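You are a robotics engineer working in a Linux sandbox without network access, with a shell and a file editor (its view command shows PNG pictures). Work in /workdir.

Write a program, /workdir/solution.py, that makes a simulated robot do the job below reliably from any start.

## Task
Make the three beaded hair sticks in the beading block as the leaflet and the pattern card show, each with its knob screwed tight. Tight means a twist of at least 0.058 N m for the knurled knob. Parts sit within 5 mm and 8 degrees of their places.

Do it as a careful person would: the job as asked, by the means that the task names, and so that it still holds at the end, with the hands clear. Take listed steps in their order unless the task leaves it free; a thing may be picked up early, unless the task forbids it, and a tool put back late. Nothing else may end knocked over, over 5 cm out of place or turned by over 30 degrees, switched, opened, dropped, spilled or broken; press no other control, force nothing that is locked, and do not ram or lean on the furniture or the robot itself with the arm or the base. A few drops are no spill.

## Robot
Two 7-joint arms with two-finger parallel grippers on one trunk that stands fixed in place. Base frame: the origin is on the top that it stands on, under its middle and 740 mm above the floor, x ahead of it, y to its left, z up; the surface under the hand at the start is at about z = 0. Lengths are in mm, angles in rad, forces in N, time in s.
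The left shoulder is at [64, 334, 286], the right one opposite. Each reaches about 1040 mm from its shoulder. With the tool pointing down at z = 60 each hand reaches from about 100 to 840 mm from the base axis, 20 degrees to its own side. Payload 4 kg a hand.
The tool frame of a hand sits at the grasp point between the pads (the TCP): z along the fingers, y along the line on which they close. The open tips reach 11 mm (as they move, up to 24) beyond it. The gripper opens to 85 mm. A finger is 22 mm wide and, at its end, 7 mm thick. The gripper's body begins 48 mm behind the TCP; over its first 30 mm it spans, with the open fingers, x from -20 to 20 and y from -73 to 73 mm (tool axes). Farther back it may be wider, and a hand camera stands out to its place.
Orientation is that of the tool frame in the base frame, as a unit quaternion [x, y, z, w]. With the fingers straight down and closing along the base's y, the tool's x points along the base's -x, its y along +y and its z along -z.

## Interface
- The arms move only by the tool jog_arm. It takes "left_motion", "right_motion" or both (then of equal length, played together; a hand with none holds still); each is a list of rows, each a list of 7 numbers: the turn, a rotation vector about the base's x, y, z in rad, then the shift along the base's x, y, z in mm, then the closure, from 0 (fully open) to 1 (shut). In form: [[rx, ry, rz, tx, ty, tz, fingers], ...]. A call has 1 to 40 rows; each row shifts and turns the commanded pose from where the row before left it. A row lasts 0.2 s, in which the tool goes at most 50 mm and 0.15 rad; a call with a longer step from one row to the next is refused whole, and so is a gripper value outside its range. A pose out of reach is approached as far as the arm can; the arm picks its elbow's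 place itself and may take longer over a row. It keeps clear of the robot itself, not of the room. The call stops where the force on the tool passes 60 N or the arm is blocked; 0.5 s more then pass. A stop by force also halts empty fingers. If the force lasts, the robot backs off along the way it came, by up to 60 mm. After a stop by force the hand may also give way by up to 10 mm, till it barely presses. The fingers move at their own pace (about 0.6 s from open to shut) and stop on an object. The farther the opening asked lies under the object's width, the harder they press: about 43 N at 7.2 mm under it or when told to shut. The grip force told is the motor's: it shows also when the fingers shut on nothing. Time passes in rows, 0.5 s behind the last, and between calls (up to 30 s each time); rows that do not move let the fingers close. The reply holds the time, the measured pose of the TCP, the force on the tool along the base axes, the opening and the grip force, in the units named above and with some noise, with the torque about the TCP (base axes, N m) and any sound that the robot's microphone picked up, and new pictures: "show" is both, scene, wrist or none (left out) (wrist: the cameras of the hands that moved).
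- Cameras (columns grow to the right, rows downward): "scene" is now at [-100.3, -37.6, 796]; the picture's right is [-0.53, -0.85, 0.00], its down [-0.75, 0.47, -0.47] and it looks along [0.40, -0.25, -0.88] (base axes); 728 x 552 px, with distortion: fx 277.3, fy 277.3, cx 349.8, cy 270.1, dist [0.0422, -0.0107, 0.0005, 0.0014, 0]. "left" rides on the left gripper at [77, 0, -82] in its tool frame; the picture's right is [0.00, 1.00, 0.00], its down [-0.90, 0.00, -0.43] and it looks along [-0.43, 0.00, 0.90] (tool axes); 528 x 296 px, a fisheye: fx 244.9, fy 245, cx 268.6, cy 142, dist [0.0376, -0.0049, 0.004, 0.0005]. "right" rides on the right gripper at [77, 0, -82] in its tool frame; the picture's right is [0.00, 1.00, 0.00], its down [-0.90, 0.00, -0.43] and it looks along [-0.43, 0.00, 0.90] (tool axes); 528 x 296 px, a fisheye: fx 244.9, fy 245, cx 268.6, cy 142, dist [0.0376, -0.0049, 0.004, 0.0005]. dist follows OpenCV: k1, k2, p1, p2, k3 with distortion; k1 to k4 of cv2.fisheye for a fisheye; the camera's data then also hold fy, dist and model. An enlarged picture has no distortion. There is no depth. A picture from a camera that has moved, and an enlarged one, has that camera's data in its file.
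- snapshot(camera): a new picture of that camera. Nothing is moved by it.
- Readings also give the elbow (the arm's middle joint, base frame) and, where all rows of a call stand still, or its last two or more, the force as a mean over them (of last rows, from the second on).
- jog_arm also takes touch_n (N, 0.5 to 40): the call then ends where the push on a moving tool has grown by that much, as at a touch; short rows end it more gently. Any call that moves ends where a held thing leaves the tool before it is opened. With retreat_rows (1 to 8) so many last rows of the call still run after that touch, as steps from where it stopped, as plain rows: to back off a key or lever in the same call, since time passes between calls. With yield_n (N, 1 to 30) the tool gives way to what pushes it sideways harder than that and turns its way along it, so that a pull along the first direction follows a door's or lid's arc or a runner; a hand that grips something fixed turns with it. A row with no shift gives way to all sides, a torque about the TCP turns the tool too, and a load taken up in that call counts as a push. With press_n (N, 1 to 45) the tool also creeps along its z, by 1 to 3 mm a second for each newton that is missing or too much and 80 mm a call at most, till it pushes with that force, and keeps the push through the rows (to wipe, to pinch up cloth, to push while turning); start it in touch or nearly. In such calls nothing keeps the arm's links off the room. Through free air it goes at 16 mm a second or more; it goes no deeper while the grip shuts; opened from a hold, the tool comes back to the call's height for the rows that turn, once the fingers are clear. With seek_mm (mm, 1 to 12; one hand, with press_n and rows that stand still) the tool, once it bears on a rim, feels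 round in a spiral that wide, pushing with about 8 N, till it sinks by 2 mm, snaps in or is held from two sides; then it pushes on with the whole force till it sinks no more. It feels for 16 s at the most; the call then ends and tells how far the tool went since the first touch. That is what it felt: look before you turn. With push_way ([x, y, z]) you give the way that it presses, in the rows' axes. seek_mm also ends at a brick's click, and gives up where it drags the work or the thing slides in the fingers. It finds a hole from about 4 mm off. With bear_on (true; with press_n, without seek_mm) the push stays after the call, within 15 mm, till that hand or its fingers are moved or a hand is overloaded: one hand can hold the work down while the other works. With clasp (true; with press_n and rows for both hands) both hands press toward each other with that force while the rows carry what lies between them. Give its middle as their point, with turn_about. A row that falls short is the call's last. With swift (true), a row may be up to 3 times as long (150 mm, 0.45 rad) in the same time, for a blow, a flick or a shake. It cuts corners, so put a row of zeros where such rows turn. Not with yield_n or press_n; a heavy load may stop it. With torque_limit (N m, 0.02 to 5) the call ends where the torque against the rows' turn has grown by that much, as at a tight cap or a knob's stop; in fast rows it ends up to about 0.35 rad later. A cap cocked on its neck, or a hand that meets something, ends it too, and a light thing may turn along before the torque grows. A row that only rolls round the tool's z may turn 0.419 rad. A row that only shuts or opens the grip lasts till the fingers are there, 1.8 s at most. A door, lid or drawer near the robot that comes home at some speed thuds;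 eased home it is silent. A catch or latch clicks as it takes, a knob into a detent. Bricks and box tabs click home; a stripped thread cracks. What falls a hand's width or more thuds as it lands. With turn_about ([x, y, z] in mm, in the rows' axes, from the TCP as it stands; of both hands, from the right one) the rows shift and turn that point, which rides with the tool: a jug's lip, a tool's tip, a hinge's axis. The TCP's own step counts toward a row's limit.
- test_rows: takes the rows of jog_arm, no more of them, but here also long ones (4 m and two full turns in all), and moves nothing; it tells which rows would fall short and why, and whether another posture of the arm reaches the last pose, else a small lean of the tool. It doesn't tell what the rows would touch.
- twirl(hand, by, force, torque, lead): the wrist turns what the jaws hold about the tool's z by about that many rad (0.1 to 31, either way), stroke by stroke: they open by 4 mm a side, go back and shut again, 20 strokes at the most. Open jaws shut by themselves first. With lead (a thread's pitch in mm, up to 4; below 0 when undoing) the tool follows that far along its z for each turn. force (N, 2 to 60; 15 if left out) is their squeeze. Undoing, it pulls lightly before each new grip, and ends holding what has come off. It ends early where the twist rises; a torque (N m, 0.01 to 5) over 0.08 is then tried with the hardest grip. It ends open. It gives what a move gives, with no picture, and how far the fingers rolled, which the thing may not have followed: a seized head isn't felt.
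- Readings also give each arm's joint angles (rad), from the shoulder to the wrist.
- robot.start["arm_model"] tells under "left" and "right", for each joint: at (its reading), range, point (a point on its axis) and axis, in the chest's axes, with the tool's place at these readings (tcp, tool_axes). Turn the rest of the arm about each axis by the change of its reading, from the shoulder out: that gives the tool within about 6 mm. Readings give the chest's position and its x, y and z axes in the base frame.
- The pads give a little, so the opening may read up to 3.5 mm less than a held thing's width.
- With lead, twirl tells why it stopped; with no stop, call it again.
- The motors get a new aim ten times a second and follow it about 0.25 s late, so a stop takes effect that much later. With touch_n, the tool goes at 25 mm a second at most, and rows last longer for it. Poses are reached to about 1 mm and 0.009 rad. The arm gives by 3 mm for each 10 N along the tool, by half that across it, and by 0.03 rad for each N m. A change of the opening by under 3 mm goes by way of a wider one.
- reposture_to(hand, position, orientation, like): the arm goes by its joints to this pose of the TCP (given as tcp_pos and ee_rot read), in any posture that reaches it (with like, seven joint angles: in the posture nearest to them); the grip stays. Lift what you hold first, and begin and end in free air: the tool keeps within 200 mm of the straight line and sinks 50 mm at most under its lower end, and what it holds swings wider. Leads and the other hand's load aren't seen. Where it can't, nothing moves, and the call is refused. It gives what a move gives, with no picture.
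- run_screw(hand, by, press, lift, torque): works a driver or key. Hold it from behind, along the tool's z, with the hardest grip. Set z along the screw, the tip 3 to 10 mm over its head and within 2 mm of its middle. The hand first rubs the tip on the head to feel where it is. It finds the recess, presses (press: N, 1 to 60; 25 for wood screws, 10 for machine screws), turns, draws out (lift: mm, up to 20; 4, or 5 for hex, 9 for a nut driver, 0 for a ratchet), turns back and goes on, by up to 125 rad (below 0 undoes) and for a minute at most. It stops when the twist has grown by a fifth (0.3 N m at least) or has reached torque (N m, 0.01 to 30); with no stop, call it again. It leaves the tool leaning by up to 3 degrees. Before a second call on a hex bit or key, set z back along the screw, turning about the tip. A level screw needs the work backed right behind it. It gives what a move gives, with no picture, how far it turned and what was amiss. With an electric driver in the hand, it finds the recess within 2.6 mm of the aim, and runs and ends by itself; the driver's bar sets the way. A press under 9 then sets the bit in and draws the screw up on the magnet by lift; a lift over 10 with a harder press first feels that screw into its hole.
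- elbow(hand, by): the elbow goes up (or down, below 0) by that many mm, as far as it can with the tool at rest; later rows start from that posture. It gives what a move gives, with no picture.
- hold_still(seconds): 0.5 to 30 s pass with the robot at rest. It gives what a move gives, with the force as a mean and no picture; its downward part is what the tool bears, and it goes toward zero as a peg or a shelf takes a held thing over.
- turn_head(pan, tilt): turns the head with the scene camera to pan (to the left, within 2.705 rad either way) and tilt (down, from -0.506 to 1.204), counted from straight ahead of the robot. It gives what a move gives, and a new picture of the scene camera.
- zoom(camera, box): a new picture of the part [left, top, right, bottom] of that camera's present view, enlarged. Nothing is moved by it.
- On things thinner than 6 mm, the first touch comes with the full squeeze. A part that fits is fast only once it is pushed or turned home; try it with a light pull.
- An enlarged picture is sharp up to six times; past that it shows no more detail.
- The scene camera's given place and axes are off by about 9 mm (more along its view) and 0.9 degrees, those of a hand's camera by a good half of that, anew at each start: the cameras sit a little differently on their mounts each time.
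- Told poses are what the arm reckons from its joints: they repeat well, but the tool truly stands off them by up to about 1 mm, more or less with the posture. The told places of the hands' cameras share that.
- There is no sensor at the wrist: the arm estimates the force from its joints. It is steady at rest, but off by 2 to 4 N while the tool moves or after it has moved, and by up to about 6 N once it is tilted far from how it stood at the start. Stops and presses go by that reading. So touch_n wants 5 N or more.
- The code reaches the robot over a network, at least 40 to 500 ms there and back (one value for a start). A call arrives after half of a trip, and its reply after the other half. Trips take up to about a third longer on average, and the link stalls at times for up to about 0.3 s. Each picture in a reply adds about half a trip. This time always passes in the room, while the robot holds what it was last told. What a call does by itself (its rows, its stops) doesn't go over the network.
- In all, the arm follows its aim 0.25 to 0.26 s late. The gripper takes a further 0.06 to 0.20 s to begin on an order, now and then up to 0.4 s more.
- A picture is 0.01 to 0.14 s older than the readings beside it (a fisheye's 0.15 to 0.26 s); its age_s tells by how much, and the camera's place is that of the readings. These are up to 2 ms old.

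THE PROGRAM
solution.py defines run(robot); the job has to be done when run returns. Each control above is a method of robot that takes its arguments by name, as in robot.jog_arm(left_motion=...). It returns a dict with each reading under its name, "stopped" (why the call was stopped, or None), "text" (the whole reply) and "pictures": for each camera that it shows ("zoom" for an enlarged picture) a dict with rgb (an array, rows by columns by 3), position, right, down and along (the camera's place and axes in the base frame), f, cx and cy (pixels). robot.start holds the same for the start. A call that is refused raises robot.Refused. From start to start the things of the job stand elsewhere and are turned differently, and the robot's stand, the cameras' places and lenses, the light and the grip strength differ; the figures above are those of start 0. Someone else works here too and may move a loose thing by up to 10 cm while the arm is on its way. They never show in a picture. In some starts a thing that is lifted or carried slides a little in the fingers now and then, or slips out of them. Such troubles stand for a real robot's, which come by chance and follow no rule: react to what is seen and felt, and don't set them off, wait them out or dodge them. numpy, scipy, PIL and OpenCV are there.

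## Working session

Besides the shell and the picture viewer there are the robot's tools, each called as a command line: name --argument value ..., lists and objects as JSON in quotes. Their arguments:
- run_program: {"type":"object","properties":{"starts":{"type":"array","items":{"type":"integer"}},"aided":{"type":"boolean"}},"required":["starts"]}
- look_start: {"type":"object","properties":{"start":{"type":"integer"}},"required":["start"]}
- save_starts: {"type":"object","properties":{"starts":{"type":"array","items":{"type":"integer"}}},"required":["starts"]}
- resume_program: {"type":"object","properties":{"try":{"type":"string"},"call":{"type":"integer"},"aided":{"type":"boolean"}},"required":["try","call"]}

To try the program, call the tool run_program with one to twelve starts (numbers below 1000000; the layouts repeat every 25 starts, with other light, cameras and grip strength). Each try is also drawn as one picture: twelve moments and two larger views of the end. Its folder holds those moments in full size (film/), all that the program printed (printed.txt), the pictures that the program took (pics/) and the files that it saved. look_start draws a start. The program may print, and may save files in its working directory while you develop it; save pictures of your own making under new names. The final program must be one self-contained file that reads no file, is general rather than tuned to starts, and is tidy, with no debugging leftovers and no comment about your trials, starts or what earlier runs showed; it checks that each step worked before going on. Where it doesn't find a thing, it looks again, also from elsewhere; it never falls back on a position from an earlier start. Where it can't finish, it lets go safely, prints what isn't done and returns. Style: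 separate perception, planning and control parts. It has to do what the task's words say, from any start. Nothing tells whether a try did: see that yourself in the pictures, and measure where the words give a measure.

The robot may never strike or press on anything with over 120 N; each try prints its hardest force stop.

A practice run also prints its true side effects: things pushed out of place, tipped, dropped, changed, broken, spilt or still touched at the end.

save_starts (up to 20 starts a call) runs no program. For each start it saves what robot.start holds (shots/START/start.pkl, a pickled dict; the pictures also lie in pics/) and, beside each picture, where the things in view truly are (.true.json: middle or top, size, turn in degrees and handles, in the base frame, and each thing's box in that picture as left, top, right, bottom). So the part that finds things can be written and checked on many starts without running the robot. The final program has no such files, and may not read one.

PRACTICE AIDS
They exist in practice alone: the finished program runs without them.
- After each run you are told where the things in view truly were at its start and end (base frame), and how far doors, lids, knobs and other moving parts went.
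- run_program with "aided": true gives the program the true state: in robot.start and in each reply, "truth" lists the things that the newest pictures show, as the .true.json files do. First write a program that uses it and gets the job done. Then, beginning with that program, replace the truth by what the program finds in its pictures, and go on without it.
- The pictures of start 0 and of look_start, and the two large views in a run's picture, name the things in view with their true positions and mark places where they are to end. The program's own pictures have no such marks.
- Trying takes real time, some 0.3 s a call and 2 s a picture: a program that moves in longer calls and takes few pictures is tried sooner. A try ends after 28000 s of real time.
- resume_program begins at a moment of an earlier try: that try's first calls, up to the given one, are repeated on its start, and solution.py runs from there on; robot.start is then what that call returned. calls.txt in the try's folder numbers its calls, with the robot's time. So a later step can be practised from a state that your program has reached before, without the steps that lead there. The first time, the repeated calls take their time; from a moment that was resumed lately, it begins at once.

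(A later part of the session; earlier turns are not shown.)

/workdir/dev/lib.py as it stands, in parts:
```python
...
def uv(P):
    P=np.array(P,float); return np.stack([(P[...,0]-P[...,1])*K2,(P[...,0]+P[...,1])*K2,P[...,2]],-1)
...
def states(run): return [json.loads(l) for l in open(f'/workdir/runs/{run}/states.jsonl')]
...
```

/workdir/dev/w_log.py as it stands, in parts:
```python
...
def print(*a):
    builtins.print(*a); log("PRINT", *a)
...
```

run_program --starts '[18,19,26,27,29,35,42,64]' --aided true

```text
start 18: the program ran to its end; ended at 1362 s after 779 calls; force stops 0; side effects: none; picture: runs/037_start18/film.png
truly, at the start (base frame, mm): hair stick middle [29.0, -210.0, 20.0], turned 45.0 degrees; cube bead middle [164.0, -416.0, 7.0], turned 25.0 degrees; disc bead middle [244.0, -437.0, 5.0], turned -33.0 degrees; barrel bead middle [505.0, -463.0, 7.0], turned 88.0 degrees; hexagon bead middle [501.0, -752.0, 6.0], turned -100.0 degrees; hair stick middle [63.0, -176.0, 20.0], turned 45.0 degrees; barrel bead middle [396.0, -339.0, 7.0], turned 58.0 degrees; hexagon bead middle [347.0, -639.0, 6.0], turned -9.0 degrees; cube bead middle [283.0, -491.0, 7.0], turned 148.0 degrees; disc bead middle [413.0, -305.0, 5.0], turned 137.0 degrees; hair stick middle [97.0, -142.0, 20.0], turned 45.0 degrees; disc bead middle [376.0, -518.0, 13.0], turned -33.0 degrees; cube bead middle [395.0, -558.0, 15.0], turned -171.0 degrees; hexagon bead middle [437.0, -498.0, 14.0], turned 87.0 degrees; barrel bead middle [336.0, -306.0, 7.0], turned -170.0 degrees; knurled knob middle [393.0, -653.0, 8.0], turned -103.0 degrees
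truly, at the end (base frame, mm): hair stick middle [276.0, -331.0, 89.0], turned -17.0 degrees; cube bead middle [222.0, -279.0, 124.0], turned 35.0 degrees; disc bead middle [222.0, -279.0, 135.0], turned 18.0 degrees; barrel bead middle [328.0, -384.0, 159.0], turned 96.0 degrees; hexagon bead middle [222.0, -279.0, 160.0], turned -89.0 degrees; hair stick middle [328.0, -385.0, 89.0], turned -39.0 degrees; barrel bead middle [275.0, -331.0, 124.0], turned 85.0 degrees; hexagon bead middle [276.0, -330.0, 137.0], turned 56.0 degrees; cube bead middle [276.0, -330.0, 150.0], turned -125.0 degrees; disc bead middle [276.0, -330.0, 161.0], turned 147.0 degrees; hair stick middle [222.0, -279.0, 89.0], turned -73.0 degrees; disc bead middle [328.0, -385.0, 121.0], turned -22.0 degrees; cube bead middle [328.0, -385.0, 133.0], turned -140.0 degrees; hexagon bead middle [328.0, -385.0, 146.0], turned 96.0 degrees; barrel bead middle [222.0, -279.0, 147.0], turned -154.0 degrees; knurled knob middle [222.0, -279.0, 173.0], turned 112.0 degrees
trying again: the fingers did not shut on what they went for
trying again: the purple part is not where it was
trying again: the green part is not where it was
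stick 1 is done
stick 2 is done
stick 3 is done

start 19: the program ran to its end; ended at 1615 s after 817 calls; force stops 0; side effects: none; picture: runs/037_start19/film.png
truly, at the start (base frame, mm): hair stick middle [29.0, -210.0, 20.0], turned 45.0 degrees; cube bead middle [609.0, -698.0, 7.0], turned 158.0 degrees; disc bead middle [571.0, -508.0, 5.0], turned 50.0 degrees; barrel bead middle [309.0, -486.0, 7.0], turned -78.0 degrees; hexagon bead middle [422.0, -535.0, 14.0], turned 75.0 degrees; hair stick middle [63.0, -176.0, 20.0], turned 45.0 degrees; barrel bead middle [273.0, -411.0, 7.0], turned 100.0 degrees; hexagon bead middle [495.0, -427.0, 6.0], turned -174.0 degrees; cube bead middle [381.0, -698.0, 7.0], turned 59.0 degrees; disc bead middle [361.0, -534.0, 13.0], turned -157.0 degrees; hair stick middle [97.0, -142.0, 20.0], turned 45.0 degrees; disc bead middle [450.0, -415.0, 5.0], turned 104.0 degrees; cube bead middle [426.0, -612.0, 15.0], turned 74.0 degrees; hexagon bead middle [491.0, -735.0, 6.0], turned 124.0 degrees; barrel bead middle [220.0, -377.0, 7.0], turned -52.0 degrees; knurled knob middle [415.0, -365.0, 8.0], turned -146.0 degrees
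truly, at the end (base frame, mm): hair stick middle [275.0, -332.0, 89.0], turned 6.0 degrees; cube bead middle [274.0, -331.0, 150.0], turned -131.0 degrees; disc bead middle [327.0, -384.0, 121.0], turned 60.0 degrees; barrel bead middle [326.0, -384.0, 159.0], turned -56.0 degrees; hexagon bead middle [275.0, -331.0, 137.0], turned 110.0 degrees; hair stick middle [328.0, -385.0, 89.0], turned -24.0 degrees; barrel bead middle [275.0, -332.0, 124.0], turned 135.0 degrees; hexagon bead middle [220.0, -279.0, 160.0], turned -149.0 degrees; cube bead middle [221.0, -279.0, 124.0], turned 124.0 degrees; disc bead middle [274.0, -331.0, 161.0], turned -81.0 degrees; hair stick middle [221.0, -279.0, 89.0], turned -68.0 degrees; disc bead middle [221.0, -279.0, 135.0], turned 109.0 degrees; cube bead middle [327.0, -384.0, 133.0], turned 53.0 degrees; hexagon bead middle [326.0, -384.0, 146.0], turned -127.0 degrees; barrel bead middle [221.0, -280.0, 147.0], turned -50.0 degrees; knurled knob middle [326.0, -384.0, 173.0], turned -85.0 degrees
trying again: the right hand was stopped: stopped (right hand): the held thing left the tool; the commanded pose is now the measured one
trying again: the knob is not down on its beads
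trying again: the knob has not caught its thread
stick 1 is done
stick 2 is done
stick 3 is done

start 26: the program ran to its end; ended at 1295 s after 725 calls; force stops 0; side effects: none; picture: runs/037_start26/film.png
truly, at the start (base frame, mm): hair stick middle [29.0, -210.0, 20.0], turned 45.0 degrees; cube bead middle [366.0, -676.0, 7.0], turned -113.0 degrees; disc bead middle [488.0, -438.0, 5.0], turned -91.0 degrees; barrel bead middle [406.0, -338.0, 7.0], turned 66.0 degrees; hexagon bead middle [553.0, -670.0, 6.0], turned -13.0 degrees; hair stick middle [63.0, -176.0, 20.0], turned 45.0 degrees; barrel bead middle [341.0, -465.0, 7.0], turned 161.0 degrees; hexagon bead middle [455.0, -408.0, 6.0], turned 97.0 degrees; cube bead middle [452.0, -518.0, 15.0], turned -36.0 degrees; disc bead middle [605.0, -551.0, 5.0], turned 34.0 degrees; hair stick middle [97.0, -142.0, 20.0], turned 45.0 degrees; disc bead middle [183.0, -391.0, 5.0], turned 108.0 degrees; cube bead middle [278.0, -204.0, 7.0], turned 17.0 degrees; hexagon bead middle [299.0, -478.0, 6.0], turned 64.0 degrees; barrel bead middle [627.0, -665.0, 7.0], turned 147.0 degrees; knurled knob middle [285.0, -634.0, 8.0], turned -39.0 degrees
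truly, at the end (base frame, mm): hair stick middle [276.0, -334.0, 89.0], turned -25.0 degrees; cube bead middle [223.0, -282.0, 124.0], turned -31.0 degrees; disc bead middle [223.0, -283.0, 135.0], turned -47.0 degrees; barrel bead middle [223.0, -284.0, 147.0], turned 106.0 degrees; hexagon bead middle [223.0, -285.0, 160.0], turned -6.0 degrees; hair stick middle [330.0, -387.0, 89.0], turned -30.0 degrees; barrel bead middle [276.0, -336.0, 124.0], turned -151.0 degrees; hexagon bead middle [275.0, -336.0, 137.0], turned 108.0 degrees; cube bead middle [275.0, -337.0, 150.0], turned -43.0 degrees; disc bead middle [275.0, -337.0, 161.0], turned 65.0 degrees; hair stick middle [223.0, -281.0, 89.0], turned -49.0 degrees; disc bead middle [330.0, -387.0, 121.0], turned 139.0 degrees; cube bead middle [331.0, -388.0, 133.0], turned -43.0 degrees; hexagon bead middle [331.0, -388.0, 146.0], turned 107.0 degrees; barrel bead middle [330.0, -389.0, 159.0], turned 163.0 degrees; knurled knob middle [275.0, -337.0, 173.0], turned 125.0 degrees
stick 1 is done
stick 2 is done
stick 3 is done

start 27: the program ran to its end; ended at 1806 s after 904 calls; force stops 0; side effects: none; picture: runs/037_start27/film.png
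truly, at the start (base frame, mm): hair stick middle [29.0, -210.0, 20.0], turned 45.0 degrees; cube bead middle [494.0, -632.0, 15.0], turned 119.0 degrees; disc bead middle [559.0, -713.0, 5.0], turned -175.0 degrees; barrel bead middle [568.0, -457.0, 7.0], turned -116.0 degrees; hexagon bead middle [186.0, -333.0, 6.0], turned -53.0 degrees; hair stick middle [63.0, -176.0, 20.0], turned 45.0 degrees; barrel bead middle [301.0, -477.0, 7.0], turned 26.0 degrees; hexagon bead middle [330.0, -618.0, 6.0], turned -89.0 degrees; cube bead middle [268.0, -231.0, 7.0], turned -130.0 degrees; disc bead middle [235.0, -471.0, 5.0], turned -54.0 degrees; hair stick middle [97.0, -142.0, 20.0], turned 45.0 degrees; disc bead middle [461.0, -388.0, 5.0], turned 84.0 degrees; cube bead middle [283.0, -428.0, 7.0], turned 7.0 degrees; hexagon bead middle [164.0, -446.0, 6.0], turned 116.0 degrees; barrel bead middle [575.0, -503.0, 7.0], turned 179.0 degrees; knurled knob middle [472.0, -261.0, 8.0], turned 131.0 degrees
truly, at the end (base frame, mm): hair stick middle [276.0, -334.0, 89.0], turned -25.0 degrees; cube bead middle [222.0, -277.0, 124.0], turned 133.0 degrees; disc bead middle [329.0, -383.0, 121.0], turned 75.0 degrees; barrel bead middle [329.0, -382.0, 159.0], turned 47.0 degrees; hexagon bead middle [221.0, -276.0, 160.0], turned -20.0 degrees; hair stick middle [329.0, -384.0, 89.0], turned -24.0 degrees; barrel bead middle [277.0, -334.0, 124.0], turned -86.0 degrees; hexagon bead middle [277.0, -334.0, 137.0], turned -162.0 degrees; cube bead middle [277.0, -334.0, 150.0], turned -12.0 degrees; disc bead middle [277.0, -335.0, 161.0], turned -166.0 degrees; hair stick middle [222.0, -278.0, 89.0], turned -59.0 degrees; disc bead middle [221.0, -277.0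, 135.0], turned 79.0 degrees; cube bead middle [329.0, -383.0, 133.0], turned -108.0 degrees; hexagon bead middle [329.0, -383.0, 146.0], turned 153.0 degrees; barrel bead middle [221.0, -277.0, 147.0], turned 162.0 degrees; knurled knob middle [329.0, -382.0, 173.0], turned -141.0 degrees
trying again: the knob does not get tight
stick 1 is done
stick 2 is done
stick 3 is done

start 29: the program ran to its end; ended at 1724 s after 833 calls; force stops 0; side effects: none; picture: runs/037_start29/film.png
truly, at the start (base frame, mm): hair stick middle [29.0, -210.0, 20.0], turned 45.0 degrees; cube bead middle [304.0, -451.0, 7.0], turned -169.0 degrees; disc bead middle [574.0, -766.0, 5.0], turned -27.0 degrees; barrel bead middle [505.0, -594.0, 15.0], turned 129.0 degrees; hexagon bead middle [348.0, -664.0, 6.0], turned 77.0 degrees; hair stick middle [63.0, -176.0, 20.0], turned 45.0 degrees; barrel bead middle [421.0, -332.0, 7.0], turned 159.0 degrees; hexagon bead middle [625.0, -676.0, 6.0], turned 95.0 degrees; cube bead middle [430.0, -715.0, 7.0], turned 162.0 degrees; disc bead middle [182.0, -411.0, 5.0], turned 119.0 degrees; hair stick middle [97.0, -142.0, 20.0], turned 45.0 degrees; disc bead middle [216.0, -356.0, 5.0], turned -65.0 degrees; cube bead middle [347.0, -293.0, 7.0], turned 161.0 degrees; hexagon bead middle [153.0, -516.0, 6.0], turned -115.0 degrees; barrel bead middle [157.0, -364.0, 7.0], turned -162.0 degrees; knurled knob middle [384.0, -695.0, 8.0], turned -49.0 degrees
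truly, at the end (base frame, mm): hair stick middle [275.0, -333.0, 89.0], turned -24.0 degrees; cube bead middle [275.0, -334.0, 150.0], turned -130.0 degrees; disc bead middle [223.0, -282.0, 135.0], turned 10.0 degrees; barrel bead middle [223.0, -283.0, 147.0], turned -151.0 degrees; hexagon bead middle [275.0, -334.0, 137.0], turned 110.0 degrees; hair stick middle [330.0, -386.0, 89.0], turned -23.0 degrees; barrel bead middle [276.0, -334.0, 124.0], turned -180.0 degrees; hexagon bead middle [223.0, -283.0, 160.0], turned 114.0 degrees; cube bead middle [223.0, -282.0, 124.0], turned -128.0 degrees; disc bead middle [275.0, -334.0, 161.0], turned 109.0 degrees; hair stick middle [223.0, -281.0, 89.0], turned -46.0 degrees; disc bead middle [331.0, -386.0, 121.0], turned -75.0 degrees; cube bead middle [332.0, -387.0, 133.0], turned 139.0 degrees; hexagon bead middle [332.0, -387.0, 146.0], turned -71.0 degrees; barrel bead middle [332.0, -387.0, 159.0], turned 161.0 degrees; knurled knob middle [223.0, -284.0, 173.0], turned 136.0 degrees
stick 1 is done
stick 2 is done
stick 3 is done

start 35: the program ran to its end; ended at 1409 s after 796 calls; force stops 0; side effects: none; picture: runs/037_start35/film.png
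truly, at the start (base frame, mm): hair stick middle [29.0, -210.0, 20.0], turned 45.0 degrees; cube bead middle [148.0, -337.0, 7.0], turned -152.0 degrees; disc bead middle [462.0, -384.0, 5.0], turned 54.0 degrees; barrel bead middle [454.0, -504.0, 15.0], turned -67.0 degrees; hexagon bead middle [208.0, -364.0, 6.0], turned 151.0 degrees; hair stick middle [63.0, -176.0, 20.0], turned 45.0 degrees; barrel bead middle [364.0, -698.0, 7.0], turned -101.0 degrees; hexagon bead middle [400.0, -728.0, 6.0], turned 154.0 degrees; cube bead middle [225.0, -493.0, 7.0], turned 50.0 degrees; disc bead middle [272.0, -482.0, 5.0], turned -56.0 degrees; hair stick middle [97.0, -142.0, 20.0], turned 45.0 degrees; disc bead middle [525.0, -404.0, 5.0], turned -13.0 degrees; cube bead middle [205.0, -199.0, 7.0], turned 61.0 degrees; hexagon bead middle [270.0, -572.0, 6.0], turned -55.0 degrees; barrel bead middle [293.0, -443.0, 7.0], turned -54.0 degrees; knurled knob middle [633.0, -477.0, 8.0], turned -23.0 degrees
truly, at the end (base frame, mm): hair stick middle [277.0, -333.0, 89.0], turned -23.0 degrees; cube bead middle [277.0, -333.0, 150.0], turned 143.0 degrees; disc bead middle [329.0, -386.0, 121.0], turned 46.0 degrees; barrel bead middle [329.0, -386.0, 159.0], turned -61.0 degrees; hexagon bead middle [221.0, -282.0, 160.0], turned 151.0 degrees; hair stick middle [329.0, -386.0, 89.0], turned -33.0 degrees; barrel bead middle [277.0, -333.0, 124.0], turned -56.0 degrees; hexagon bead middle [277.0, -333.0, 137.0], turned -120.0 degrees; cube bead middle [221.0, -281.0, 124.0], turned 119.0 degrees; disc bead middle [277.0, -333.0, 161.0], turned -19.0 degrees; hair stick middle [222.0, -281.0, 89.0], turned -75.0 degrees; disc bead middle [221.0, -282.0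, 135.0], turned -30.0 degrees; cube bead middle [329.0, -386.0, 133.0], turned -38.0 degrees; hexagon bead middle [329.0, -386.0, 146.0], turned -9.0 degrees; barrel bead middle [221.0, -282.0, 147.0], turned 3.0 degrees; knurled knob middle [277.0, -333.0, 173.0], turned 123.0 degrees
stick 1 is done
stick 2 is done
stick 3 is done

start 42: the program ran to its end; ended at 1413 s after 723 calls; force stops 0; side effects: none; picture: runs/037_start42/film.png
truly, at the start (base frame, mm): hair stick middle [29.0, -210.0, 20.0], turned 45.0 degrees; cube bead middle [613.0, -654.0, 7.0], turned 6.0 degrees; disc bead middle [411.0, -522.0, 13.0], turned -40.0 degrees; barrel bead middle [415.0, -346.0, 7.0], turned -12.0 degrees; hexagon bead middle [297.0, -487.0, 6.0], turned -87.0 degrees; hair stick middle [63.0, -176.0, 20.0], turned 45.0 degrees; barrel bead middle [337.0, -634.0, 7.0], turned 36.0 degrees; hexagon bead middle [569.0, -545.0, 6.0], turned 114.0 degrees; cube bead middle [356.0, -305.0, 7.0], turned 64.0 degrees; disc bead middle [253.0, -420.0, 5.0], turned 173.0 degrees; hair stick middle [97.0, -142.0, 20.0], turned 45.0 degrees; disc bead middle [460.0, -473.0, 9.0], turned 180.0 degrees; cube bead middle [505.0, -640.0, 15.0], turned -78.0 degrees; hexagon bead middle [322.0, -598.0, 6.0], turned 35.0 degrees; barrel bead middle [377.0, -723.0, 7.0], turned 171.0 degrees; knurled knob middle [234.0, -591.0, 8.0], turned 15.0 degrees
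truly, at the end (base frame, mm): hair stick middle [274.0, -332.0, 89.0], turned -24.0 degrees; cube bead middle [273.0, -332.0, 150.0], turned 52.0 degrees; disc bead middle [331.0, -385.0, 121.0], turned -72.0 degrees; barrel bead middle [333.0, -384.0, 159.0], turned 138.0 degrees; hexagon bead middle [221.0, -279.0, 160.0], turned -80.0 degrees; hair stick middle [331.0, -385.0, 89.0], turned -54.0 degrees; barrel bead middle [273.0, -332.0, 124.0], turned 91.0 degrees; hexagon bead middle [273.0, -332.0, 137.0], turned 114.0 degrees; cube bead middle [221.0, -279.0, 124.0], turned 38.0 degrees; disc bead middle [273.0, -332.0, 161.0], turned -179.0 degrees; hair stick middle [222.0, -280.0, 89.0], turned -64.0 degrees; disc bead middle [221.0, -279.0, 135.0], turned -122.0 degrees; cube bead middle [332.0, -384.0, 133.0], turned -120.0 degrees; hexagon bead middle [332.0, -384.0, 146.0], turned -101.0 degrees; barrel bead middle [221.0, -279.0, 147.0], turned -179.0 degrees; knurled knob middle [221.0, -280.0, 173.0], turned -144.0 degrees
stick 1 is done
stick 2 is done
stick 3 is done

start 64: the program ran to its end; ended at 1359 s after 751 calls; force stops 0; side effects: none; picture: runs/037_start64/film.png
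truly, at the start (base frame, mm): hair stick middle [29.0, -210.0, 20.0], turned 45.0 degrees; cube bead middle [218.0, -421.0, 7.0], turned -88.0 degrees; disc bead middle [363.0, -539.0, 13.0], turned -159.0 degrees; barrel bead middle [405.0, -697.0, 7.0], turned 69.0 degrees; hexagon bead middle [404.0, -765.0, 6.0], turned 174.0 degrees; hair stick middle [63.0, -176.0, 20.0], turned 45.0 degrees; barrel bead middle [533.0, -464.0, 7.0], turned 74.0 degrees; hexagon bead middle [241.0, -496.0, 6.0], turned 7.0 degrees; cube bead middle [262.0, -612.0, 7.0], turned 111.0 degrees; disc bead middle [427.0, -565.0, 13.0], turned 145.0 degrees; hair stick middle [97.0, -142.0, 20.0], turned 45.0 degrees; disc bead middle [588.0, -751.0, 5.0], turned 26.0 degrees; cube bead middle [558.0, -429.0, 7.0], turned -126.0 degrees; hexagon bead middle [301.0, -416.0, 6.0], turned -42.0 degrees; barrel bead middle [459.0, -347.0, 7.0], turned 79.0 degrees; knurled knob middle [423.0, -412.0, 8.0], turned 80.0 degrees
truly, at the end (base frame, mm): hair stick middle [278.0, -332.0, 89.0], turned -30.0 degrees; cube bead middle [225.0, -279.0, 124.0], turned -132.0 degrees; disc bead middle [333.0, -385.0, 121.0], turned -114.0 degrees; barrel bead middle [225.0, -279.0, 147.0], turned 144.0 degrees; hexagon bead middle [281.0, -331.0, 137.0], turned -136.0 degrees; hair stick middle [332.0, -385.0, 89.0], turned -34.0 degrees; barrel bead middle [280.0, -331.0, 124.0], turned 114.0 degrees; hexagon bead middle [225.0, -279.0, 160.0], turned 164.0 degrees; cube bead middle [282.0, -330.0, 150.0], turned 135.0 degrees; disc bead middle [282.0, -330.0, 161.0], turned 176.0 degrees; hair stick middle [224.0, -279.0, 89.0], turned -58.0 degrees; disc bead middle [225.0, -279.0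, 135.0], turned 86.0 degrees; cube bead middle [334.0, -386.0, 133.0], turned -45.0 degrees; hexagon bead middle [334.0, -386.0, 146.0], turned -15.0 degrees; barrel bead middle [335.0, -386.0, 159.0], turned 65.0 degrees; knurled knob middle [496.0, -412.0, 8.0], turned 96.0 degrees
trying again: the fingers did not shut on what they went for
trying again: the yellow part is not where it was
trying again: the right hand was stopped: stopped (right hand): the held thing left the tool; the commanded pose is now the measured one
trying again: the red part is not where it was
trying again: the left hand has no way to where it is needed
trying again: the left hand has no way to where it is needed
trying again: the left hand has no way to where it is needed
trying again: the left hand has no way to where it is needed
trying again: the left hand has no way to where it is needed
trying again: the left hand has no way to where it is needed
trying again: the left hand has no way to where it is needed
trying again: the left hand has no way to where it is needed
trying again: the left hand has no way to where it is needed
trying again: the left hand has no way to where it is needed
trying again: the left hand has no way to where it is needed
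giving up: the left hand has no way to where it is needed
stick 1 is done
stick 2 is not done: its knob is not tight
stick 3 is not done: its knob is not tight
```

```bash
cd /workdir; n=$(grep -n "STEP add_knob" runs/037_start64/log.txt | sed -n 2p | cut -d: -f1); sed -n "$((n-14)),\$p" runs/037_start64/log.txt | grep -v "hold_\|test_" | cut -c1-210 | head -70; python - <<'EOF'
exec(open('/workdir/dev/lib.py').read())
s=states('037_start64')[-1]; print(s['call'],[(c,uv(p).round().tolist(),v) for c,p,v in s['parts']],s['sticks'],np.round(s['joints'],2))
EOF
```

```text
 702 t=1266.4 cpu= 0.0 zoom r [[231, 161, 319, 249]] close_up<find_knob<screw_on<add_knob
 703 t=1268.7 cpu= 0.0 jog_a r [4] [359.8 -36.8 193.9] o=36.3 g=0 F=[ 0.7 -1.  -0.9] find_knob<screw_on<add_knob
 705 t=1270.0 cpu= 0.0 zoom r [[231, 153, 319, 241]] close_up<find_knob<screw_on<add_knob
      * is_shown (True, 'brass', 0.47, 'brass', array([360.5, -37.9, 175.3]), 'TRUE hexagon bead [359.9 -37.5 161. ] tilt 2 yaw 163.0')
      * measure_gap (np.float64(0.1), array([360.5, -37.9, 175.3]), 'TRUE hexagon bead [359.9 -37.5 161. ] tilt 2 yaw 163.0')
 706 t=1272.2 cpu= 0.5 jog_a r [1] [359.8 -36.7 194. ] o=22.1 g=0 F=[ 0.9 -2.1 -1. ] open_to<screw_on<add_knob
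 707 t=1273.6 cpu= 0.0 jog_a r [3] [359.  -36.8 262.1] o=22.3 g=0 F=[ 1.  -2.1 -2. ] glide<rise<screw_on<add_knob
 708 t=1275.7 cpu= 0.0 jog_a l [6] [351.4 -35.9  87.7] o=7.6 g=24 F=[ 0.3  0.2 -0.6] ease<add_knob
 709 t=1277.2 cpu= 0.0 jog_a l [1] [351.1 -36.1  87.5] o=28.1 g=0 F=[ 0.6  0.7 -0.2] open_to<add_knob
 710 t=1278.4 cpu= 0.0 jog_a l [2] [334.6 -18.8 109.4] o=28.1 g=0 F=[-1.   1.   0.3] glide<add_knob
 711 t=1282.3 cpu= 0.0 repos r [] [ 551.2 -189.6  240.1] o=22.3 g=0 F=[ 1.8  0.9 -0.7] q=[-1.92, 0.23, -0.74, 2.05, -0.35, 1.15, -1.0] dq=0.09 reach<go_to<rest<add_knob
 712 t=1283.8 cpu= 0.0 jog_a r [1] [ 551.3 -189.6  240.2] o=60.5 g=0 F=[ 0.7  0.9 -0.5] open_to<reach<go_to<rest<add_knob
 713 t=1286.1 cpu= 0.0 jog_a l [7] [303.3  12.7 256.7] o=28.1 g=0 F=[0.2 1.8 1. ] glide<add_knob
==== STEP add_knob [array([431.2, -39.8,  50. ])] t 1286.1
 714 t=1291.1 cpu= 0.1 repos l [] [295.1 146.  500.2] o=28.1 g=0 F=[1.1 0.5 1.7] q=[1.32, -0.13, 0.18, 1.73, 0.24, 0.66, 0.73] dq=0.01 reach<go_to<rest<go_for<fetch<add_knob
 715 t=1295.1 cpu= 0.0 repos l [] [ 51.4 250.1 430.2] o=28.1 g=0 F=[0.2 0.4 0.2] q=[0.87, -0.16, -0.01, 1.61, -0.0, 1.7, -0.09] dq=0.02 reach<go_to<rest<go_for<fetch<add_knob
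 716 t=1296.6 cpu= 0.0 jog_a l [1] [ 51.5 250.1 430.2] o=60.0 g=0 F=[0.4 0.2 0.2] open_to<reach<go_to<rest<go_for<fetch<add_knob
 717 t=1301.0 cpu= 0.2 repos r [] [592.9   8.7 207.5] o=60.5 g=0 F=[-0.1 -2.6 -0.9] q=[-0.65, 0.32, -0.54, 1.87, 0.19, 1.0, -1.55] dq=0.05 reach<take<go_for<fetch<add_knob
 719 t=1302.8 cpu= 0.0 jog_a r [1] [592.8   8.5 207.4] o=28.1 g=0 F=[ 0.1 -2.4 -0.5] open_to<reach<take<go_for<fetch<add_knob
 721 t=1304.1 cpu= 0.0 zoom r [[224, 56, 312, 144]] close_up<examine<take<go_for<fetch<add_knob
      * is_shown (True, 'brass', 0.52, 'brass', array([591.3,   8.5,   7.5]), 'TRUE knurled knob [590.4   7.8   8. ] tilt 0 yaw 80.0')
      * measure_part ('brass', array([592.8,   8.3,   7.1]), ('brass', 'q=0.59 at=[591.3   8.5   7.5] axis=[0.0, 0.0, 1.0]'), 'TRUE knurled knob [590.4   7.8   8. ] tilt 0 yaw 80.0')
 723 t=1308.0 cpu= 0.0 jog_a r [1] [592.8   8.5 207.4] o=26.0 g=0 F=[ 0.8 -2.6 -1. ] open_to<reach<take<go_for<fetch<add_knob
 724 t=1309.4 cpu= 0.0 jog_a r [3] [591.6   8.3  81.4] o=26.0 g=0 F=[ 0.  -1.5 -0.4] glide<reach<take<go_for<fetch<add_knob
 726 t=1310.8 cpu= 0.0 zoom r [[224, 108, 312, 196]] close_up<examine<take<go_for<fetch<add_knob
      * is_shown (True, 'brass', 0.54, 'brass', array([591. ,   8.5,   7.5]), 'TRUE knurled knob [590.4   7.8   8. ] tilt 0 yaw 80.0')
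      * measure_part ('brass', array([591.3,   8.5,   7.5]), ('brass', 'q=0.60 at=[591.    8.5   7.5] axis=[0.0, 0.0, 1.0]'), 'TRUE knurled knob [590.4   7.8   8. ] tilt 0 yaw 80.0')
 728 t=1314.5 cpu= 0.0 jog_a r [2] [591.3   8.5  81.2] o=26.0 g=0 F=[-0.3 -0.6 -0.6] glide<reach<take<go_for<fetch<add_knob
 729 t=1317.7 cpu= 0.0 jog_a r [12, 8] [590.6   8.2  25.8] o=26.0 g=0 F=[ 1.1 -1.7  0. ] feel_to<pick_up<take<go_for<fetch<add_knob
 730 t=1319.3 cpu= 0.0 jog_a r [1] [590.7   8.2  26.1] o=13.6 g=24 F=[ 1.3 -1.7 -0.2] grip<pick_up<take<go_for<fetch<add_knob
 731 t=1321.5 cpu= 0.0 jog_a r [6] [590.7   8.3 196.9] o=13.6 g=24 F=[ 0.4 -0.9 -1.8] glide<pick_up<take<go_for<fetch<add_knob
 733 t=1324.2 cpu= 0.0 jog_a r [4] [701.7 -69.4  90.9] o=13.6 g=24 F=[-0.2 -1.9 -0.5] glide<reach<go_to<add_knob
PRINT trying again: the left hand has no way to where it is needed
PRINT trying again: the left hand has no way to where it is needed
PRINT trying again: the left hand has no way to where it is needed
PRINT trying again: the left hand has no way to where it is needed
PRINT trying again: the left hand has no way to where it is needed
PRINT trying again: the left hand has no way to where it is needed
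PRINT trying again: the left hand has no way to where it is needed
PRINT trying again: the left hand has no way to where it is needed
PRINT trying again: the left hand has no way to where it is needed
PRINT trying again: the left hand has no way to where it is needed
PRINT trying again: the left hand has no way to where it is needed
PRINT giving up: the left hand has no way to where it is needed
==== STEP put_down [] t 1343.8
 746 t=1347.3 cpu= 0.0 jog_a r [4] [642.1  59.7  42.5] o=13.6 g=24 F=[-0.2 -0.9 -0.9] glide<reach<put_down
 747 t=1349.7 cpu= 0.0 jog_a r [8, 6] [641.6  59.5  27.3] o=13.6 g=23 F=[ 0.3 -0.8 -0.1] feel_to<put_down
 748 t=1351.7 cpu= 0.0 jog_a r [1] [641.6  59.6  26.4] o=25.5 g=0 F=[-0.5 -1.5 -1.1] open_to<put_down
 749 t=1353.7 cpu= 0.0 jog_a r [5] [641.4  59.3 136.7] o=25.5 g=0 F=[ 0.6 -1.  -1.6] glide<put_down
 750 t=1357.1 cpu= 0.0 repos r [] [ 551.  -189.7  240.6] o=25.5 g=0 F=[ 1.4  0.  -1.7] q=[-1.33, 0.16, -0.04, 2.07, -0.47, 1.22, -0.83] dq=0.04 reach<go_to<rest<clear_away<run<run
 751 t=1358.5 cpu= 0.0 jog_a r [1] [ 551.2 -189.6  240.3] o=60.7 g=0 F=[ 1.3 -0.1 -2.6] open_to<reach<go_to<rest<clear_away<run<run
PRINT stick 1 is done
PRINT stick 2 is not done: its knob is not tight
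PRINT stick 3 is not done: its knob is not tight
749 [('brass', [918.0, -13.0, 7.0], 7), ('brass', [340.0, -32.0, 57.0], 2), ('brass', [641.0, 60.0, 8.0], 100)] [] [[ 0.87 -0.16 -0.01  1.61 -0.    1.7  -0.09]
 [-0.47  0.55 -0.41  1.77  0.27  0.88 -1.63]]
```

View /workdir/runs/037_start64/film.png

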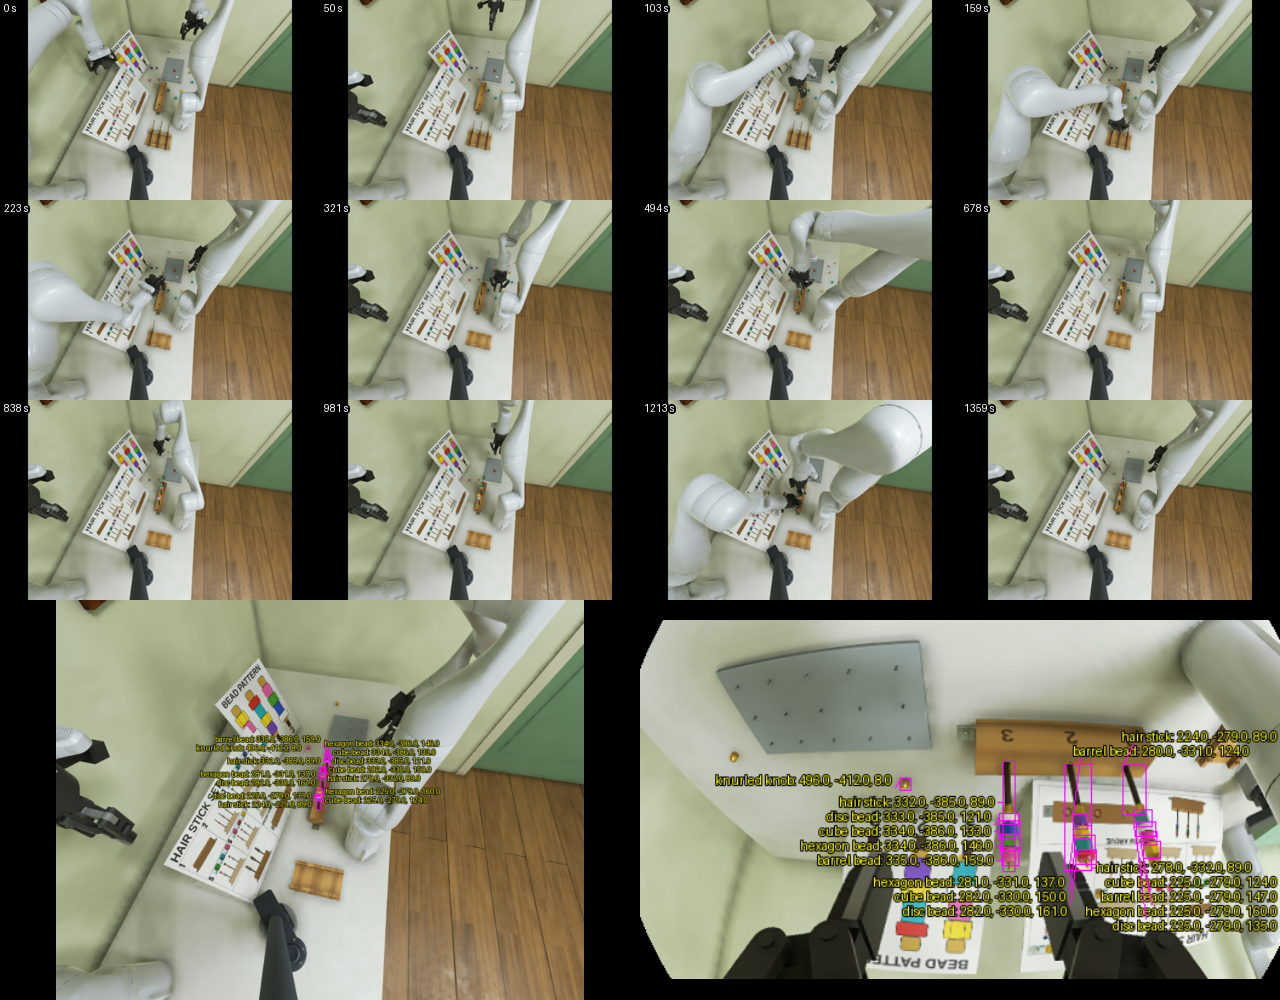

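```bash
cd /workdir; ls dev dev/src runs | head -120; wc -l dev/src/*.py
```

```text
dev:
base.py
bench0.pkl
bench1.pkl
bench10.pkl
bench11.pkl
bench2.pkl
bench3.pkl
bench4.pkl
bench5.pkl
bench6.pkl
bench7.pkl
bench8.pkl
bench9.pkl
cal12.pkl
cal16.pkl
cal17.pkl
cal6.pkl
cam.py
dist.png
e1.py
e10.py
e11.py
e12.py
e13.py
e14.py
e15.py
e2.py
e3.py
e4.py
e5.py
e6.py
e6b.py
e7.py
e8.py
e9.py
e_a.txt
e_b.txt
feas_a.txt
feas_b.txt
kin.py
kinlib.py
leaf.png
lib.py
m.png
m1.png
m2.png
map2.txt
map5.txt
mk.sh
mkres.py
mock.py
mock_a.txt
mock_b.txt
mock_l.py
mont.py
o1.txt
o2.txt
pp.py
sol_030.py
src
src_031
src_033
src_035
src_036
start0.py
t1.py
t2.py
t3.py
t4.py
t5.py
t6.py
t7.py
t8.py
t9.py
t_39.py
t_40.py
t_6.py
t_b.py
t_back.py
t_c.py
t_cal.py
t_cal2.py
t_col.py
t_cube.py
t_cube2.py
t_cube3.py
t_edge.py
t_feas.py
t_g.py
t_gap.py
t_hand.py
t_held.py
t_hold.py
t_hold2.py
t_k2.py
t_k3.py
t_lay.py
t_leaf.py
t_lie.py
t_m.py
t_map.py
t_mis.py
t_mount.py
t_mount2.py
t_onblock.py
t_pairs.py
t_push.py
t_relay.py
t_relay2.py
t_relay3.py
t_rep.py
t_rep2.py
t_s.py
t_sk.py
t_sk2.py
t_st.py
t_sticks.py
t_sv.py
t_sv2.py
   227 dev/src/00_head.py
   229 dev/src/10_view.py
   265 dev/src/11_bench.py
   286 dev/src/12_parts.py
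    98 dev/src/13_model.py
   257 dev/src/20_planning.py
   300 dev/src/21_moves.py
   289 dev/src/30_control.py
   141 dev/src/40_survey.py
   271 dev/src/41_job.py
   252 dev/src/42_build.py
    57 dev/src/43_run.py
  2672 total
```

```bash
cd /workdir; ls runs/037_start64; tail -60 runs/037_start64/log.txt | cut -c1-330
```

```text
calls.txt
film
film.png
log.txt
pics
printed.txt
solution.py
states.jsonl
 713 t=1286.1 cpu= 0.0 jog_a l [7] [303.3  12.7 256.7] o=28.1 g=0 F=[0.2 1.8 1. ] glide<add_knob
==== STEP add_knob [array([431.2, -39.8,  50. ])] t 1286.1
 714 t=1291.1 cpu= 0.1 repos l [] [295.1 146.  500.2] o=28.1 g=0 F=[1.1 0.5 1.7] q=[1.32, -0.13, 0.18, 1.73, 0.24, 0.66, 0.73] dq=0.01 reach<go_to<rest<go_for<fetch<add_knob
 715 t=1295.1 cpu= 0.0 repos l [] [ 51.4 250.1 430.2] o=28.1 g=0 F=[0.2 0.4 0.2] q=[0.87, -0.16, -0.01, 1.61, -0.0, 1.7, -0.09] dq=0.02 reach<go_to<rest<go_for<fetch<add_knob
 716 t=1296.6 cpu= 0.0 jog_a l [1] [ 51.5 250.1 430.2] o=60.0 g=0 F=[0.4 0.2 0.2] open_to<reach<go_to<rest<go_for<fetch<add_knob
 717 t=1301.0 cpu= 0.2 repos r [] [592.9   8.7 207.5] o=60.5 g=0 F=[-0.1 -2.6 -0.9] q=[-0.65, 0.32, -0.54, 1.87, 0.19, 1.0, -1.55] dq=0.05 reach<take<go_for<fetch<add_knob
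 718 t=1301.0 cpu= 0.0 test_ r [2] reach<take<go_for<fetch<add_knob
 719 t=1302.8 cpu= 0.0 jog_a r [1] [592.8   8.5 207.4] o=28.1 g=0 F=[ 0.1 -2.4 -0.5] open_to<reach<take<go_for<fetch<add_knob
 720 t=1304.1 cpu= 0.0 hold_ r [0.5] [592.8   8.5 207.4] o=28.1 g=0 F=[ 0.2 -2.6 -0.3] wait<close_up<examine<take<go_for<fetch<add_knob
 721 t=1304.1 cpu= 0.0 zoom r [[224, 56, 312, 144]] close_up<examine<take<go_for<fetch<add_knob
      * is_shown (True, 'brass', 0.52, 'brass', array([591.3,   8.5,   7.5]), 'TRUE knurled knob [590.4   7.8   8. ] tilt 0 yaw 80.0')
      * measure_part ('brass', array([592.8,   8.3,   7.1]), ('brass', 'q=0.59 at=[591.3   8.5   7.5] axis=[0.0, 0.0, 1.0]'), 'TRUE knurled knob [590.4   7.8   8. ] tilt 0 yaw 80.0')
 722 t=1304.1 cpu= 1.5 test_ r [2] reach<take<go_for<fetch<add_knob
 723 t=1308.0 cpu= 0.0 jog_a r [1] [592.8   8.5 207.4] o=26.0 g=0 F=[ 0.8 -2.6 -1. ] open_to<reach<take<go_for<fetch<add_knob
 724 t=1309.4 cpu= 0.0 jog_a r [3] [591.6   8.3  81.4] o=26.0 g=0 F=[ 0.  -1.5 -0.4] glide<reach<take<go_for<fetch<add_knob
 725 t=1310.8 cpu= 0.0 hold_ r [0.5] [591.2   8.3  81.8] o=26.0 g=0 F=[ 0.2 -1.3 -0.5] wait<close_up<examine<take<go_for<fetch<add_knob
 726 t=1310.8 cpu= 0.0 zoom r [[224, 108, 312, 196]] close_up<examine<take<go_for<fetch<add_knob
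      * is_shown (True, 'brass', 0.54, 'brass', array([591. ,   8.5,   7.5]), 'TRUE knurled knob [590.4   7.8   8. ] tilt 0 yaw 80.0')
      * measure_part ('brass', array([591.3,   8.5,   7.5]), ('brass', 'q=0.60 at=[591.    8.5   7.5] axis=[0.0, 0.0, 1.0]'), 'TRUE knurled knob [590.4   7.8   8. ] tilt 0 yaw 80.0')
 727 t=1310.8 cpu= 1.6 test_ r [2] reach<take<go_for<fetch<add_knob
 728 t=1314.5 cpu= 0.0 jog_a r [2] [591.3   8.5  81.2] o=26.0 g=0 F=[-0.3 -0.6 -0.6] glide<reach<take<go_for<fetch<add_knob
 729 t=1317.7 cpu= 0.0 jog_a r [12, 8] [590.6   8.2  25.8] o=26.0 g=0 F=[ 1.1 -1.7  0. ] feel_to<pick_up<take<go_for<fetch<add_knob
 730 t=1319.3 cpu= 0.0 jog_a r [1] [590.7   8.2  26.1] o=13.6 g=24 F=[ 1.3 -1.7 -0.2] grip<pick_up<take<go_for<fetch<add_knob
 731 t=1321.5 cpu= 0.0 jog_a r [6] [590.7   8.3 196.9] o=13.6 g=24 F=[ 0.4 -0.9 -1.8] glide<pick_up<take<go_for<fetch<add_knob
 732 t=1321.5 cpu= 0.0 test_ r [1] reach<go_to<add_knob
 733 t=1324.2 cpu= 0.0 jog_a r [4] [701.7 -69.4  90.9] o=13.6 g=24 F=[-0.2 -1.9 -0.5] glide<reach<go_to<add_knob
PRINT trying again: the left hand has no way to where it is needed
 734 t=1326.1 cpu= 0.4 hold_ r [0.5] [701.2 -69.2  90.3] o=13.6 g=24 F=[ 0.  -2.4 -1.2] wait<has_lost_load
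PRINT trying again: the left hand has no way to where it is needed
 735 t=1327.9 cpu= 0.4 hold_ r [0.5] [701.1 -69.2  90.3] o=13.6 g=24 F=[ 0.3 -2.  -1.4] wait<has_lost_load
PRINT trying again: the left hand has no way to where it is needed
 736 t=1329.7 cpu= 0.4 hold_ r [0.5] [701.1 -69.2  90.3] o=13.6 g=23 F=[ 0.5 -1.8 -1.7] wait<has_lost_load
PRINT trying again: the left hand has no way to where it is needed
 737 t=1331.5 cpu= 0.4 hold_ r [0.5] [701.1 -69.2  90.3] o=13.6 g=24 F=[ 0.8 -2.2 -1.6] wait<has_lost_load
PRINT trying again: the left hand has no way to where it is needed
 738 t=1333.3 cpu= 0.4 hold_ r [0.5] [701.1 -69.2  90.3] o=13.6 g=24 F=[ 0.5 -2.3 -1.9] wait<has_lost_load
PRINT trying again: the left hand has no way to where it is needed
 739 t=1335.0 cpu= 0.4 hold_ r [0.5] [701.1 -69.2  90.3] o=13.6 g=24 F=[ 0.9 -2.4 -1.7] wait<has_lost_load
PRINT trying again: the left hand has no way to where it is needed
 740 t=1336.8 cpu= 0.4 hold_ r [0.5] [701.1 -69.2  90.3] o=13.6 g=24 F=[ 0.2 -2.2 -1.8] wait<has_lost_load
PRINT trying again: the left hand has no way to where it is needed
 741 t=1338.5 cpu= 0.4 hold_ r [0.5] [701.1 -69.2  90.3] o=13.6 g=24 F=[ 0.1 -2.1 -1.7] wait<has_lost_load
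PRINT trying again: the left hand has no way to where it is needed
 742 t=1340.3 cpu= 0.4 hold_ r [0.5] [701.1 -69.2  90.3] o=13.6 g=24 F=[ 0.8 -2.  -1.9] wait<has_lost_load
PRINT trying again: the left hand has no way to where it is needed
 743 t=1342.0 cpu= 0.4 hold_ r [0.5] [701.1 -69.2  90.3] o=13.6 g=23 F=[ 1.  -2.2 -2.1] wait<has_lost_load
PRINT trying again: the left hand has no way to where it is needed
 744 t=1343.8 cpu= 0.4 hold_ r [0.5] [701.1 -69.2  90.3] o=13.6 g=24 F=[ 0.8 -2.  -2.1] wait<has_lost_load
PRINT giving up: the left hand has no way to where it is needed
==== STEP put_down [] t 1343.8
 745 t=1343.8 cpu= 0.8 test_ r [2] reach<put_down
 746 t=1347.3 cpu= 0.0 jog_a r [4] [642.1  59.7  42.5] o=13.6 g=24 F=[-0.2 -0.9 -0.9] glide<reach<put_down
 747 t=1349.7 cpu= 0.0 jog_a r [8, 6] [641.6  59.5  27.3] o=13.6 g=23 F=[ 0.3 -0.8 -0.1] feel_to<put_down
 748 t=1351.7 cpu= 0.0 jog_a r [1] [641.6  59.6  26.4] o=25.5 g=0 F=[-0.5 -1.5 -1.1] open_to<put_down
 749 t=1353.7 cpu= 0.0 jog_a r [5] [641.4  59.3 136.7] o=25.5 g=0 F=[ 0.6 -1.  -1.6] glide<put_down
 750 t=1357.1 cpu= 0.0 repos r [] [ 551.  -189.7  240.6] o=25.5 g=0 F=[ 1.4  0.  -1.7] q=[-1.33, 0.16, -0.04, 2.07, -0.47, 1.22, -0.83] dq=0.04 reach<go_to<rest<clear_away<run<run
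 751 t=1358.5 cpu= 0.0 jog_a r [1] [ 551.2 -189.6  240.3] o=60.7 g=0 F=[ 1.3 -0.1 -2.6] open_to<reach<go_to<rest<clear_away<run<run
PRINT stick 1 is done
PRINT stick 2 is not done: its knob is not tight
PRINT stick 3 is not done: its knob is not tight
```

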